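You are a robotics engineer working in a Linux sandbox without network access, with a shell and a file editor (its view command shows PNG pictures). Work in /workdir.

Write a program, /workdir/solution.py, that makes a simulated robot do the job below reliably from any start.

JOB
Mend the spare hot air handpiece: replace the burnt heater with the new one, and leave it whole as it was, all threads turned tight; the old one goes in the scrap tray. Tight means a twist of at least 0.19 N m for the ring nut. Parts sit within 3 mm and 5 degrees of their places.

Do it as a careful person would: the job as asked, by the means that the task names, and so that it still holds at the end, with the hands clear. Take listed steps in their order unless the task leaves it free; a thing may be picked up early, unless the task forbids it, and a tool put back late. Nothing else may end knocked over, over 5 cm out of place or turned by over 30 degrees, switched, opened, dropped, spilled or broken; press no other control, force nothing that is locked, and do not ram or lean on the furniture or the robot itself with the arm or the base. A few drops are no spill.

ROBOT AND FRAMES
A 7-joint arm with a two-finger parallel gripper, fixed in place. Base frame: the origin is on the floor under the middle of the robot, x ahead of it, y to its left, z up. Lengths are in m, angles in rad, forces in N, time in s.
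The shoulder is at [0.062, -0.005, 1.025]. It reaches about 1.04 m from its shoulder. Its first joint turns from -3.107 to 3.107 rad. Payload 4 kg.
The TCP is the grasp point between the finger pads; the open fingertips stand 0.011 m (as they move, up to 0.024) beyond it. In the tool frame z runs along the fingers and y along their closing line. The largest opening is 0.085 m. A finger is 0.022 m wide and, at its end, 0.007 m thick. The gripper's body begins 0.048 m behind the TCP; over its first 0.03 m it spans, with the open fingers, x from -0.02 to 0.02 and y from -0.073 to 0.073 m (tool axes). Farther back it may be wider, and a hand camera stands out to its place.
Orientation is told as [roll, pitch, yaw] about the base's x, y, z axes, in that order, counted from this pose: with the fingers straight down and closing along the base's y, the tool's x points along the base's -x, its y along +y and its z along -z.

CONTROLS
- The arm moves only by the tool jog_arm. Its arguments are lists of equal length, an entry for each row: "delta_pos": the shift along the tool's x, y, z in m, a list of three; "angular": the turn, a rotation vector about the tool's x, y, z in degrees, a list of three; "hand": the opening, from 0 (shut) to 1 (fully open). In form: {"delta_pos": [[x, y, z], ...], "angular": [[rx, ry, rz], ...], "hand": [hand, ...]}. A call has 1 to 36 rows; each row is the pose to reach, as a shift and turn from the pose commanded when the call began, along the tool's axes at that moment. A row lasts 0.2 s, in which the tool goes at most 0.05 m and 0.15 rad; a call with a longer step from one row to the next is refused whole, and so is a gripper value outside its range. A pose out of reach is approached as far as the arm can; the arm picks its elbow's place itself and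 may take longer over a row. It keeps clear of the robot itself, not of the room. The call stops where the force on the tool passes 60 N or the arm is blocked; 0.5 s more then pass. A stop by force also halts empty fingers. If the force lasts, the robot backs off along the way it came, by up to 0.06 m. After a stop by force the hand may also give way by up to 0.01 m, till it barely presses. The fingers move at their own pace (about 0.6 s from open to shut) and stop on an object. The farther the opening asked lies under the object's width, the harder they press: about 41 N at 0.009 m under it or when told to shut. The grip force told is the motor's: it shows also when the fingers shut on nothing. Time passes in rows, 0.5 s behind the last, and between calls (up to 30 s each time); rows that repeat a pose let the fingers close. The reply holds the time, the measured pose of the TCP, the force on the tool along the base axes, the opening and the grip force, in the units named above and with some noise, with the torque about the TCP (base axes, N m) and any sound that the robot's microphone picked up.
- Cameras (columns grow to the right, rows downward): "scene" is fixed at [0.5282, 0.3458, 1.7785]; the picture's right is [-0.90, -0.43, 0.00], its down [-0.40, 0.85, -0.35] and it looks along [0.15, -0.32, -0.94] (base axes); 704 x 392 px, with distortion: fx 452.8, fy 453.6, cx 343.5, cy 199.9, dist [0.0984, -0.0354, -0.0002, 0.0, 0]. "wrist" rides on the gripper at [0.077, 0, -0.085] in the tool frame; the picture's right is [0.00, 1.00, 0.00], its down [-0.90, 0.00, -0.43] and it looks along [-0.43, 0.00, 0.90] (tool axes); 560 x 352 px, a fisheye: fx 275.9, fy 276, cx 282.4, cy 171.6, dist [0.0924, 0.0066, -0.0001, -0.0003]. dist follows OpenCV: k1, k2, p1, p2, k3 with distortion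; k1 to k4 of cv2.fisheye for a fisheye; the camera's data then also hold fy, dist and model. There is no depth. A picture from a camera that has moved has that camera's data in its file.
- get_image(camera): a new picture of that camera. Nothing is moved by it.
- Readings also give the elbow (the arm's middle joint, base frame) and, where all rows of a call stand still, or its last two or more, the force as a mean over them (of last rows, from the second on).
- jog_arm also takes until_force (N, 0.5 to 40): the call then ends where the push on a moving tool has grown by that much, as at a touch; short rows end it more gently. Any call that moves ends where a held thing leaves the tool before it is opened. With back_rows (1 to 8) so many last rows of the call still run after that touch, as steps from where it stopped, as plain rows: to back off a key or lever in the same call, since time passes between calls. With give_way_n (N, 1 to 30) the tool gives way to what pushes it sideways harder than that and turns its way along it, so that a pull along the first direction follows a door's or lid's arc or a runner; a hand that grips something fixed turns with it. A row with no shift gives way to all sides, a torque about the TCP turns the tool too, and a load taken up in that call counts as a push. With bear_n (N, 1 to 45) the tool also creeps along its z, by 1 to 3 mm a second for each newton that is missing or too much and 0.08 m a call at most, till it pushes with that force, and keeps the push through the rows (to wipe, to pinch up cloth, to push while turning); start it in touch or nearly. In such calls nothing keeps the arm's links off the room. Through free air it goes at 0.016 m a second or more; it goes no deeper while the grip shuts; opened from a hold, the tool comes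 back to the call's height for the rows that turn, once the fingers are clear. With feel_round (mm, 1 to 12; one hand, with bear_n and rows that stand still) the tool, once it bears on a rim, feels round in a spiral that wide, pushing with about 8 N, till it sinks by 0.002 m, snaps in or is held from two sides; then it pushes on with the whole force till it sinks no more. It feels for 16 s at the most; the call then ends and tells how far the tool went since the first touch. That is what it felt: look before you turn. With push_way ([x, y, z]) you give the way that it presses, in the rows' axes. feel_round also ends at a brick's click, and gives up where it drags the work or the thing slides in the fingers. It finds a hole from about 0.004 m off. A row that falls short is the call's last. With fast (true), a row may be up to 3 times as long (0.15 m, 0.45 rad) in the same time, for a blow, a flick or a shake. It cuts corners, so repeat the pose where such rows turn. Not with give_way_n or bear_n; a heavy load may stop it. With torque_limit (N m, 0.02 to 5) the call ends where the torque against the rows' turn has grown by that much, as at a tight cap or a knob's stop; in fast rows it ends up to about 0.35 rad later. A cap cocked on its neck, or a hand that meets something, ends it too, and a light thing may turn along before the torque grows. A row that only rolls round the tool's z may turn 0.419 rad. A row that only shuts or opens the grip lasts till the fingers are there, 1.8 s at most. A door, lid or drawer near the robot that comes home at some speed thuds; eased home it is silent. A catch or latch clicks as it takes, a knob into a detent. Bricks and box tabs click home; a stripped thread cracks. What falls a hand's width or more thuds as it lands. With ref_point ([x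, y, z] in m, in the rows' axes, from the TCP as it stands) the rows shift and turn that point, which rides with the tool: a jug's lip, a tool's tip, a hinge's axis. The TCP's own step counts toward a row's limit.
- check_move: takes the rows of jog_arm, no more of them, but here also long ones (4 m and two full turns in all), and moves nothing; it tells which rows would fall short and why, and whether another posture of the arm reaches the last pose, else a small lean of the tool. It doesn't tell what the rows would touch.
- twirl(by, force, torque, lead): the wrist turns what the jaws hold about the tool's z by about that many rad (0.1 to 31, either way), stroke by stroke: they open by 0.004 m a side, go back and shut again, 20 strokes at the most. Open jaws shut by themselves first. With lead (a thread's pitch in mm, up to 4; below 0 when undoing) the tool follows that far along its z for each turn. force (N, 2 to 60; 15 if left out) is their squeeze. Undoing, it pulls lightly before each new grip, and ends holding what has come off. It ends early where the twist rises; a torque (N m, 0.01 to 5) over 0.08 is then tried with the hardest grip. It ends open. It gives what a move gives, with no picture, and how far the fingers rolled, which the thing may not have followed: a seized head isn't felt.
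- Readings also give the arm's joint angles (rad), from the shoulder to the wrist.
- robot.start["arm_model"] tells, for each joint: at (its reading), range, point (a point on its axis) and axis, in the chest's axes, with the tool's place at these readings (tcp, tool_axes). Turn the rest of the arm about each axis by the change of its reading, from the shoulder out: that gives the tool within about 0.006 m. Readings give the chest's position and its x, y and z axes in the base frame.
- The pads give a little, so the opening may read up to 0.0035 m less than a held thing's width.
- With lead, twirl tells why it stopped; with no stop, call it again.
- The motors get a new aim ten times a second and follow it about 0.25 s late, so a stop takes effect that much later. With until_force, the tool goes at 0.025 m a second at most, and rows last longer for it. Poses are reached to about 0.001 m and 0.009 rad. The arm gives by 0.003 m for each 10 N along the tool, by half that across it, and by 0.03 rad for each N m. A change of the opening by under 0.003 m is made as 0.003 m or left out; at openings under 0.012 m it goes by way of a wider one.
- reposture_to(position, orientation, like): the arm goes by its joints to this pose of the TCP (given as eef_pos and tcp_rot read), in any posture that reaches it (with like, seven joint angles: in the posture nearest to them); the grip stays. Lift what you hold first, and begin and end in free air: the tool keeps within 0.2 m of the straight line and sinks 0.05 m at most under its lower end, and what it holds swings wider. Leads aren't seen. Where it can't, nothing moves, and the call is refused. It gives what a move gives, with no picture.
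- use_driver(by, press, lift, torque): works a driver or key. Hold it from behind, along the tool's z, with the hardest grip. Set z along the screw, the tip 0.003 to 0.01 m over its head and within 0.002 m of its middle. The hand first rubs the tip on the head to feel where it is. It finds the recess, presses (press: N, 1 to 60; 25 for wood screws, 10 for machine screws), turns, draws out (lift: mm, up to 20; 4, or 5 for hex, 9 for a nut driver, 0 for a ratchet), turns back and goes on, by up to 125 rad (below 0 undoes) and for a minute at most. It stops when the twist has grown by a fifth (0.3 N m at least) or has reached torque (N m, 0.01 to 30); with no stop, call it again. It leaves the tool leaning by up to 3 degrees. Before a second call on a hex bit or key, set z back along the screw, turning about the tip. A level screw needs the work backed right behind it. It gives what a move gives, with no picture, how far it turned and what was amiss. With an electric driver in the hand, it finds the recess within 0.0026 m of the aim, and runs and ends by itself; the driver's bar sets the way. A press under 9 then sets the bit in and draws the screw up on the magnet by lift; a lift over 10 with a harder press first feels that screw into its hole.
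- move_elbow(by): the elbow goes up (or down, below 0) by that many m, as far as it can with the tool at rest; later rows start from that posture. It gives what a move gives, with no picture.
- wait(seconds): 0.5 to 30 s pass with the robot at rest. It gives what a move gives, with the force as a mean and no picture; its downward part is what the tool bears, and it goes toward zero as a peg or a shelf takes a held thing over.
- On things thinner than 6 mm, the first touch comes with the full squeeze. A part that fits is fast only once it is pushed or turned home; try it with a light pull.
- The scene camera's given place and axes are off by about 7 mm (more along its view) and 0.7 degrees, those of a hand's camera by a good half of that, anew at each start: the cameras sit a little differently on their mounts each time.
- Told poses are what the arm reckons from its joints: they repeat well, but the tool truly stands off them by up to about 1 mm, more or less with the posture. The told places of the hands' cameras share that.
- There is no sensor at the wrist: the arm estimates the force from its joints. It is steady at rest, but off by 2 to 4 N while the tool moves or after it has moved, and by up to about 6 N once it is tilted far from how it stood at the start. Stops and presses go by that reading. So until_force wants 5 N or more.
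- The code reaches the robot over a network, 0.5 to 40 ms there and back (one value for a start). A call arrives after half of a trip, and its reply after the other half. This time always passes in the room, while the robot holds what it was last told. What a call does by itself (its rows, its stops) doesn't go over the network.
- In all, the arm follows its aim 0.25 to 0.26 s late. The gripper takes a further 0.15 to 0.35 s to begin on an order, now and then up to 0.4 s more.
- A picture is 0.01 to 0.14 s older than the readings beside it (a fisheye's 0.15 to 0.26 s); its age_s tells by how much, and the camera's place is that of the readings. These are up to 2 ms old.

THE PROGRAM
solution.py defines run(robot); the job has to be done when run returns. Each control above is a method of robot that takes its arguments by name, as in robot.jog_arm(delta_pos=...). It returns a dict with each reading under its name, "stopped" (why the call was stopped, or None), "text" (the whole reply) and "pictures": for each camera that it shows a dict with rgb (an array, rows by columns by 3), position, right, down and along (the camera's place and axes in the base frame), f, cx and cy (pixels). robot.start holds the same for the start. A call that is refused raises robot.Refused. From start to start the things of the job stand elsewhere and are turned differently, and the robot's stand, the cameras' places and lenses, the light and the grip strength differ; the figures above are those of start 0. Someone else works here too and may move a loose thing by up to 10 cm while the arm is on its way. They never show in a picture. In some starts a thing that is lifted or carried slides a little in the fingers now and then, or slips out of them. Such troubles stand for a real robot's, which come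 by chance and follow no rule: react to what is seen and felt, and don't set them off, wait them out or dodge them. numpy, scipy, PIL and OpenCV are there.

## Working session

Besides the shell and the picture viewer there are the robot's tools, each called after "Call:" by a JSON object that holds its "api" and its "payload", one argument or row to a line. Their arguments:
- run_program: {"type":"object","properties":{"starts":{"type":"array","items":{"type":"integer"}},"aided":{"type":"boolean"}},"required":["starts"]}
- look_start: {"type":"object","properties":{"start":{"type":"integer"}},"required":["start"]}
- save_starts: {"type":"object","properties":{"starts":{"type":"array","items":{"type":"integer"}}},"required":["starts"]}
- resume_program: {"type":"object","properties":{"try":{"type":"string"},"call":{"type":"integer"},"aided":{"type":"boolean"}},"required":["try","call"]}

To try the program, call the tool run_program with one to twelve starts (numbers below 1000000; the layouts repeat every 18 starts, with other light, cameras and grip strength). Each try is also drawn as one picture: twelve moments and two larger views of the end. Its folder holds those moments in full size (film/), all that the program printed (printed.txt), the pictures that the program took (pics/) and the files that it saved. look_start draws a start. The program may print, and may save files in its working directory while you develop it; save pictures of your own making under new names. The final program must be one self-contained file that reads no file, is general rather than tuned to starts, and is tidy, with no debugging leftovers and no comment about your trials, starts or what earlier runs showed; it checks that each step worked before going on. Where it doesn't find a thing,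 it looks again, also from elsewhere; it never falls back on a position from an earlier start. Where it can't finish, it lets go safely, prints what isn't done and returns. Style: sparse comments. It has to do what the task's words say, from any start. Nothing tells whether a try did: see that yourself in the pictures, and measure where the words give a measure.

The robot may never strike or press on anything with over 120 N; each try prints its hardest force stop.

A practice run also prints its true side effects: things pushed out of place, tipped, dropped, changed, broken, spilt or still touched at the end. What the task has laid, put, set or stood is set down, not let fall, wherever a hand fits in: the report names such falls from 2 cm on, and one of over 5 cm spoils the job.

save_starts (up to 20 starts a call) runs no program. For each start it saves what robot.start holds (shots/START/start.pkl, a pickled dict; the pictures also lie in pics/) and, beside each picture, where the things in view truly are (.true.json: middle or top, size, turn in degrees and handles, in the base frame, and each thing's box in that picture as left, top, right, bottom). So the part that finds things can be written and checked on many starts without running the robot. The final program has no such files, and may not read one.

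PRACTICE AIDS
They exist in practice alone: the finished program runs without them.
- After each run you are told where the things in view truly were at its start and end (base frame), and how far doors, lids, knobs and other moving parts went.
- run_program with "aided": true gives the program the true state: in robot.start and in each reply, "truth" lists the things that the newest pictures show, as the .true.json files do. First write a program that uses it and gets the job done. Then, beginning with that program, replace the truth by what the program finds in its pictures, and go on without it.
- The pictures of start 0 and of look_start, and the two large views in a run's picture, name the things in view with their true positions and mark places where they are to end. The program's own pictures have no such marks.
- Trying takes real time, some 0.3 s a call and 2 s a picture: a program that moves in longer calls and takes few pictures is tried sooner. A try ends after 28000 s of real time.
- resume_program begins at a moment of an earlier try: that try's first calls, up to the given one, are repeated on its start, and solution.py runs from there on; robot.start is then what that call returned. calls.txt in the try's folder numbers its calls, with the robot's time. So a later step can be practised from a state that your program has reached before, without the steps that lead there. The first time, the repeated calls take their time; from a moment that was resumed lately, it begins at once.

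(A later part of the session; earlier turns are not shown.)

View /workdir/tmp/end_041.png

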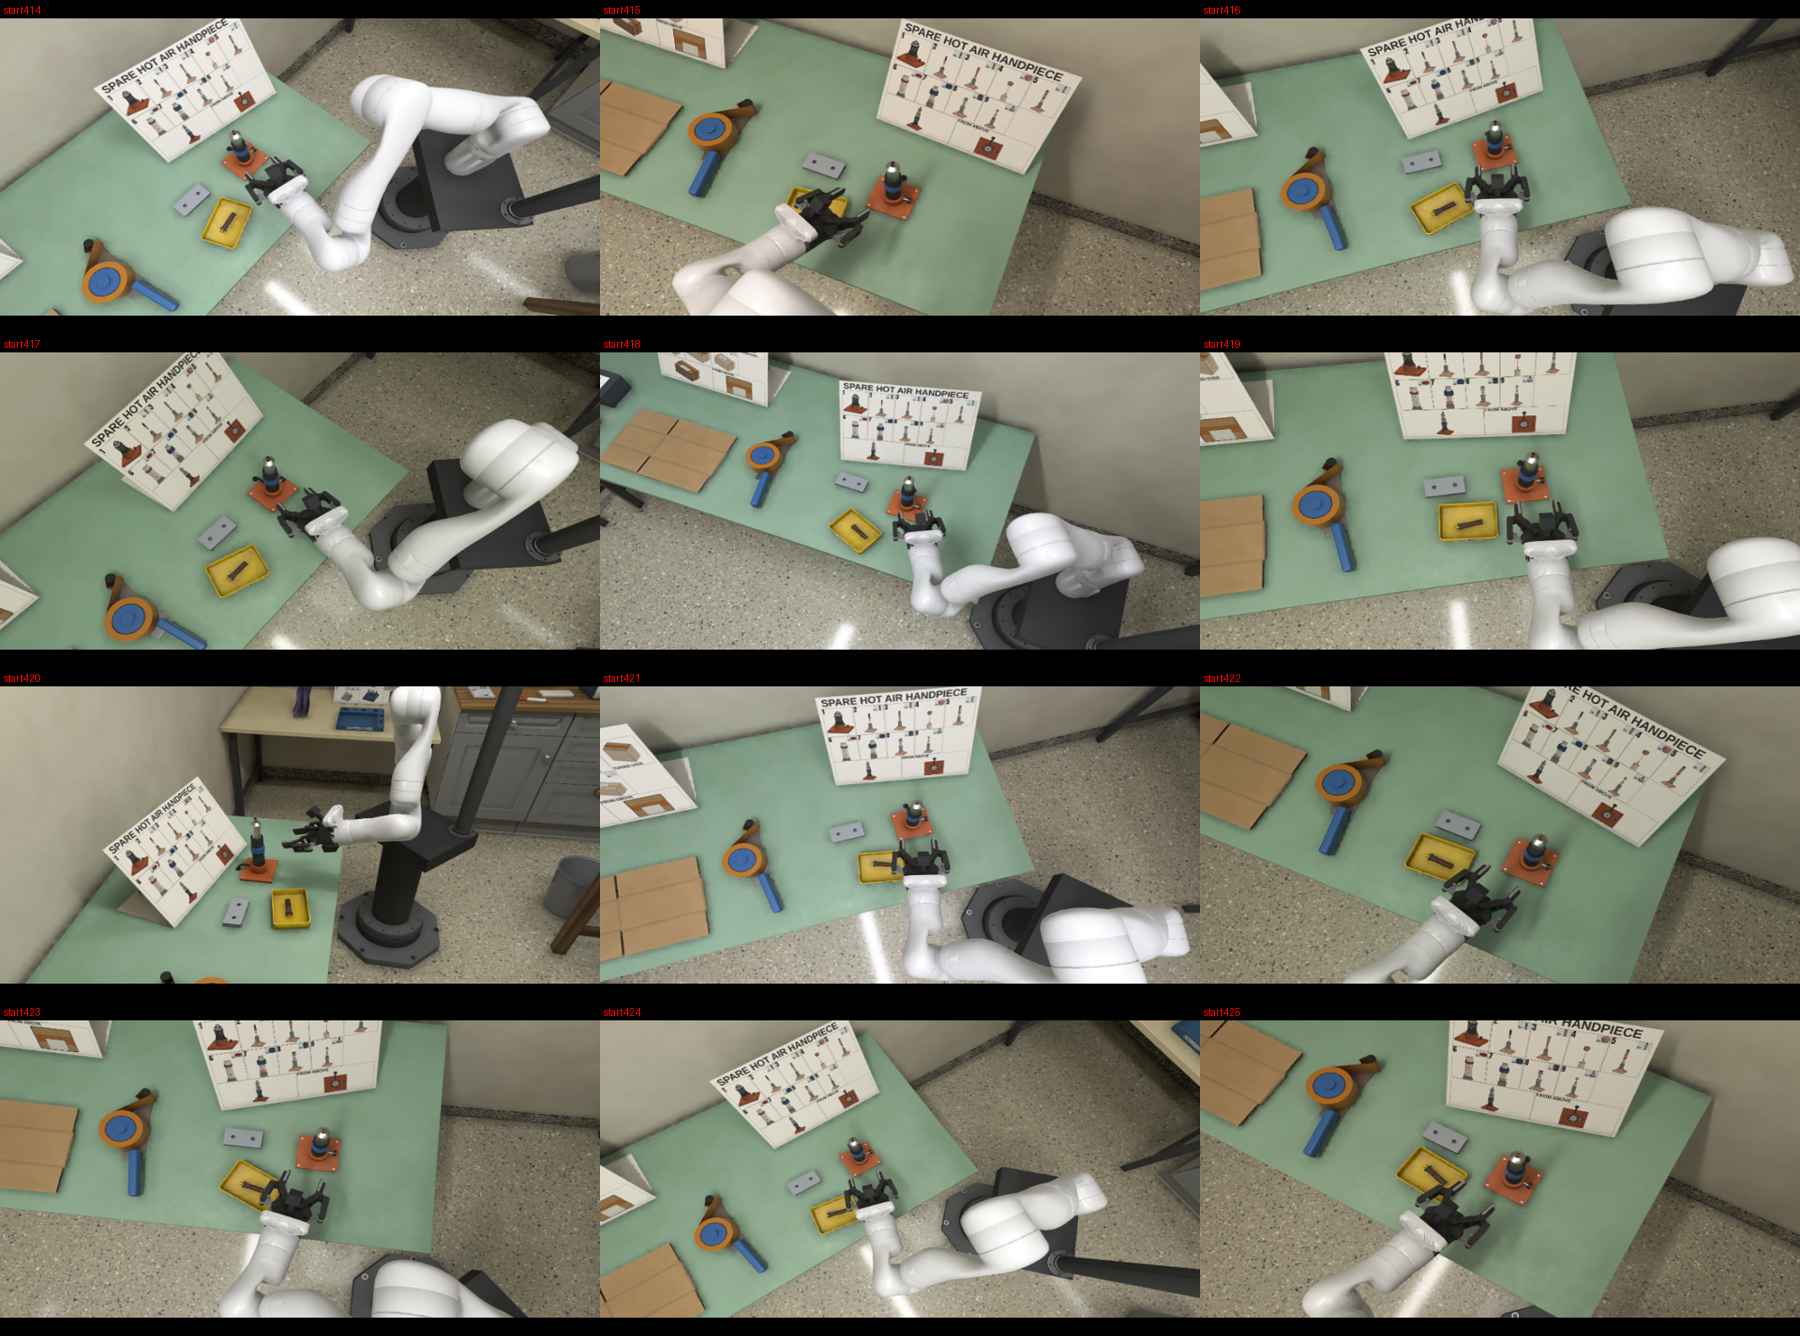

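View /workdir/tmp/end_048.png

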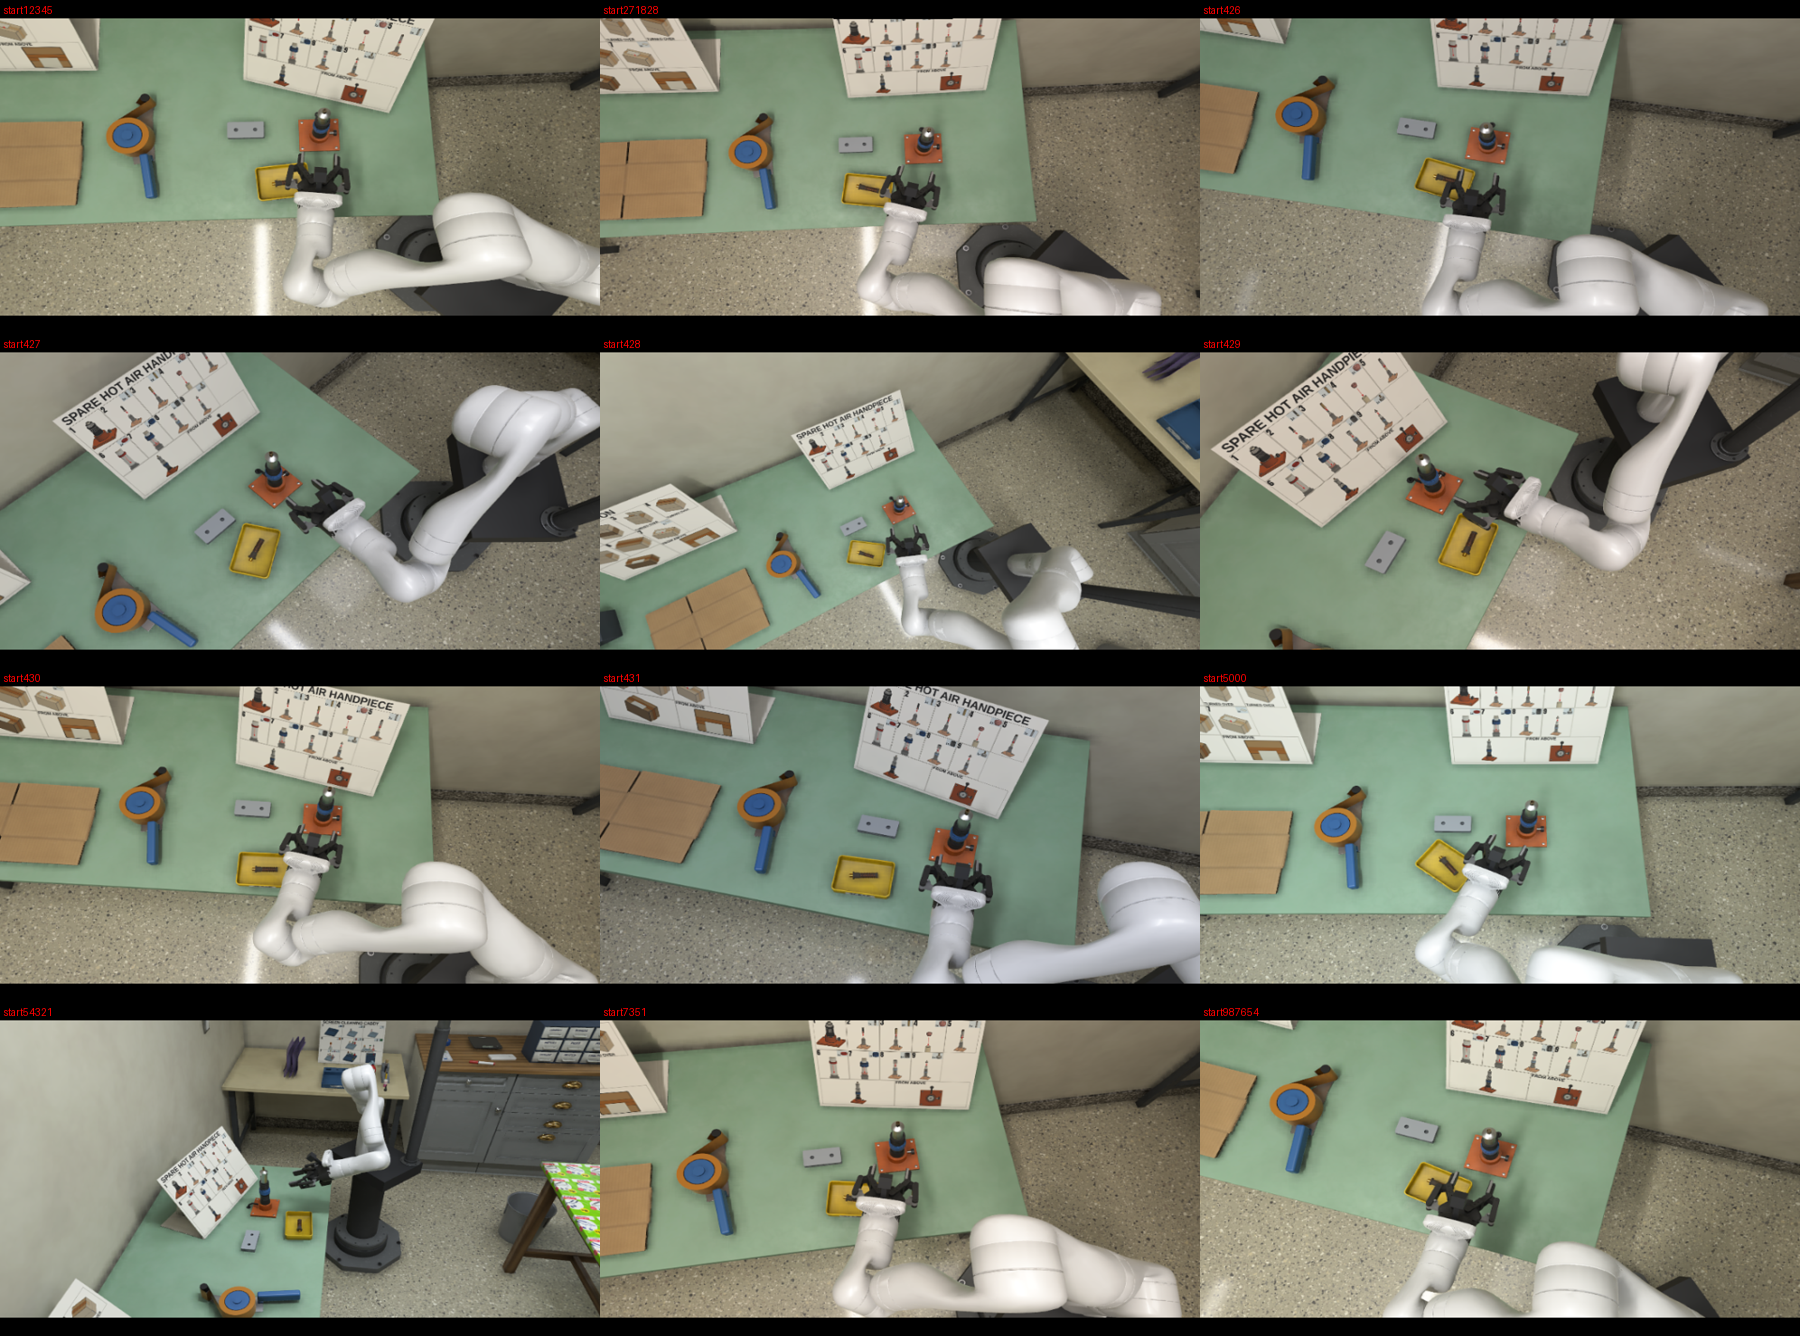

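```bash
cd /workdir && python3 -m py_compile solution.py && grep -nE "^\s*#|^import|^from|print\(" solution.py | cut -c1-150; grep -cE "truth|open\(|pickle|dbg" solution.py; cmp solution.py runs/048_start987654/solution.py && echo identical
```

```text
6:import re
7:from collections import namedtuple
8:from functools import lru_cache
9:from itertools import product
11:import cv2
12:import numpy as np
13:from scipy import ndimage, special
14:from scipy.optimize import least_squares
15:from scipy.spatial.transform import Rotation
22:# seat: height of the foot in the handpiece; grip: where it is taken, from the foot; tilt: the hand's lean from the
23:# part's axis; reach: how far beyond the TCP the axis lies; squeeze: the opening asked; rims: the heights at which
24:# the foot can catch on its way home, each with its play.
167:# ---------------------------------------------------------------- pictures
182:        # In glare the bench's green burns out before its red does.
347:# ---------------------------------------------------------------- fitting outlines
461:# middle: of its length; axis: from the brass pin to the top; agreement: with the pictures, 0 to 1.
536:# ---------------------------------------------------------------- room to move
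583:        # Small things are low; anything large may rise as steeply as the leaflet.
624:# ---------------------------------------------------------------- the arm
763:# ---------------------------------------------------------------- the job
820:            print(f'Trying again: {slip}.')
842:    # ------------------------------------------------------------ getting about
881:    # ------------------------------------------------------------ looking round
968:    # ------------------------------------------------------------ the ring nut
1059:        # With a moderate grip the pads slip long before the thread can strip.
1088:    # ------------------------------------------------------------ upright parts
1193:                    print(f'Feeling for it where it was put: {unseen}.')
1250:            print(f'Feeling for it in the handpiece: {slip}.')
1286:    # ------------------------------------------------------------ heaters
1458:                print(f'Looking for it again: {slip}.')
1493:        print(f'Done: the heater is replaced, and the ring nut holds a twist of about {job.twist:.2f} N m.')
1495:        print(f'Stopped: {failure}. Not done: {"; ".join(name for name, _ in steps)}.')
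1499:            print(f'The hand could not be taken clear: {failure}.')
0
identical
```

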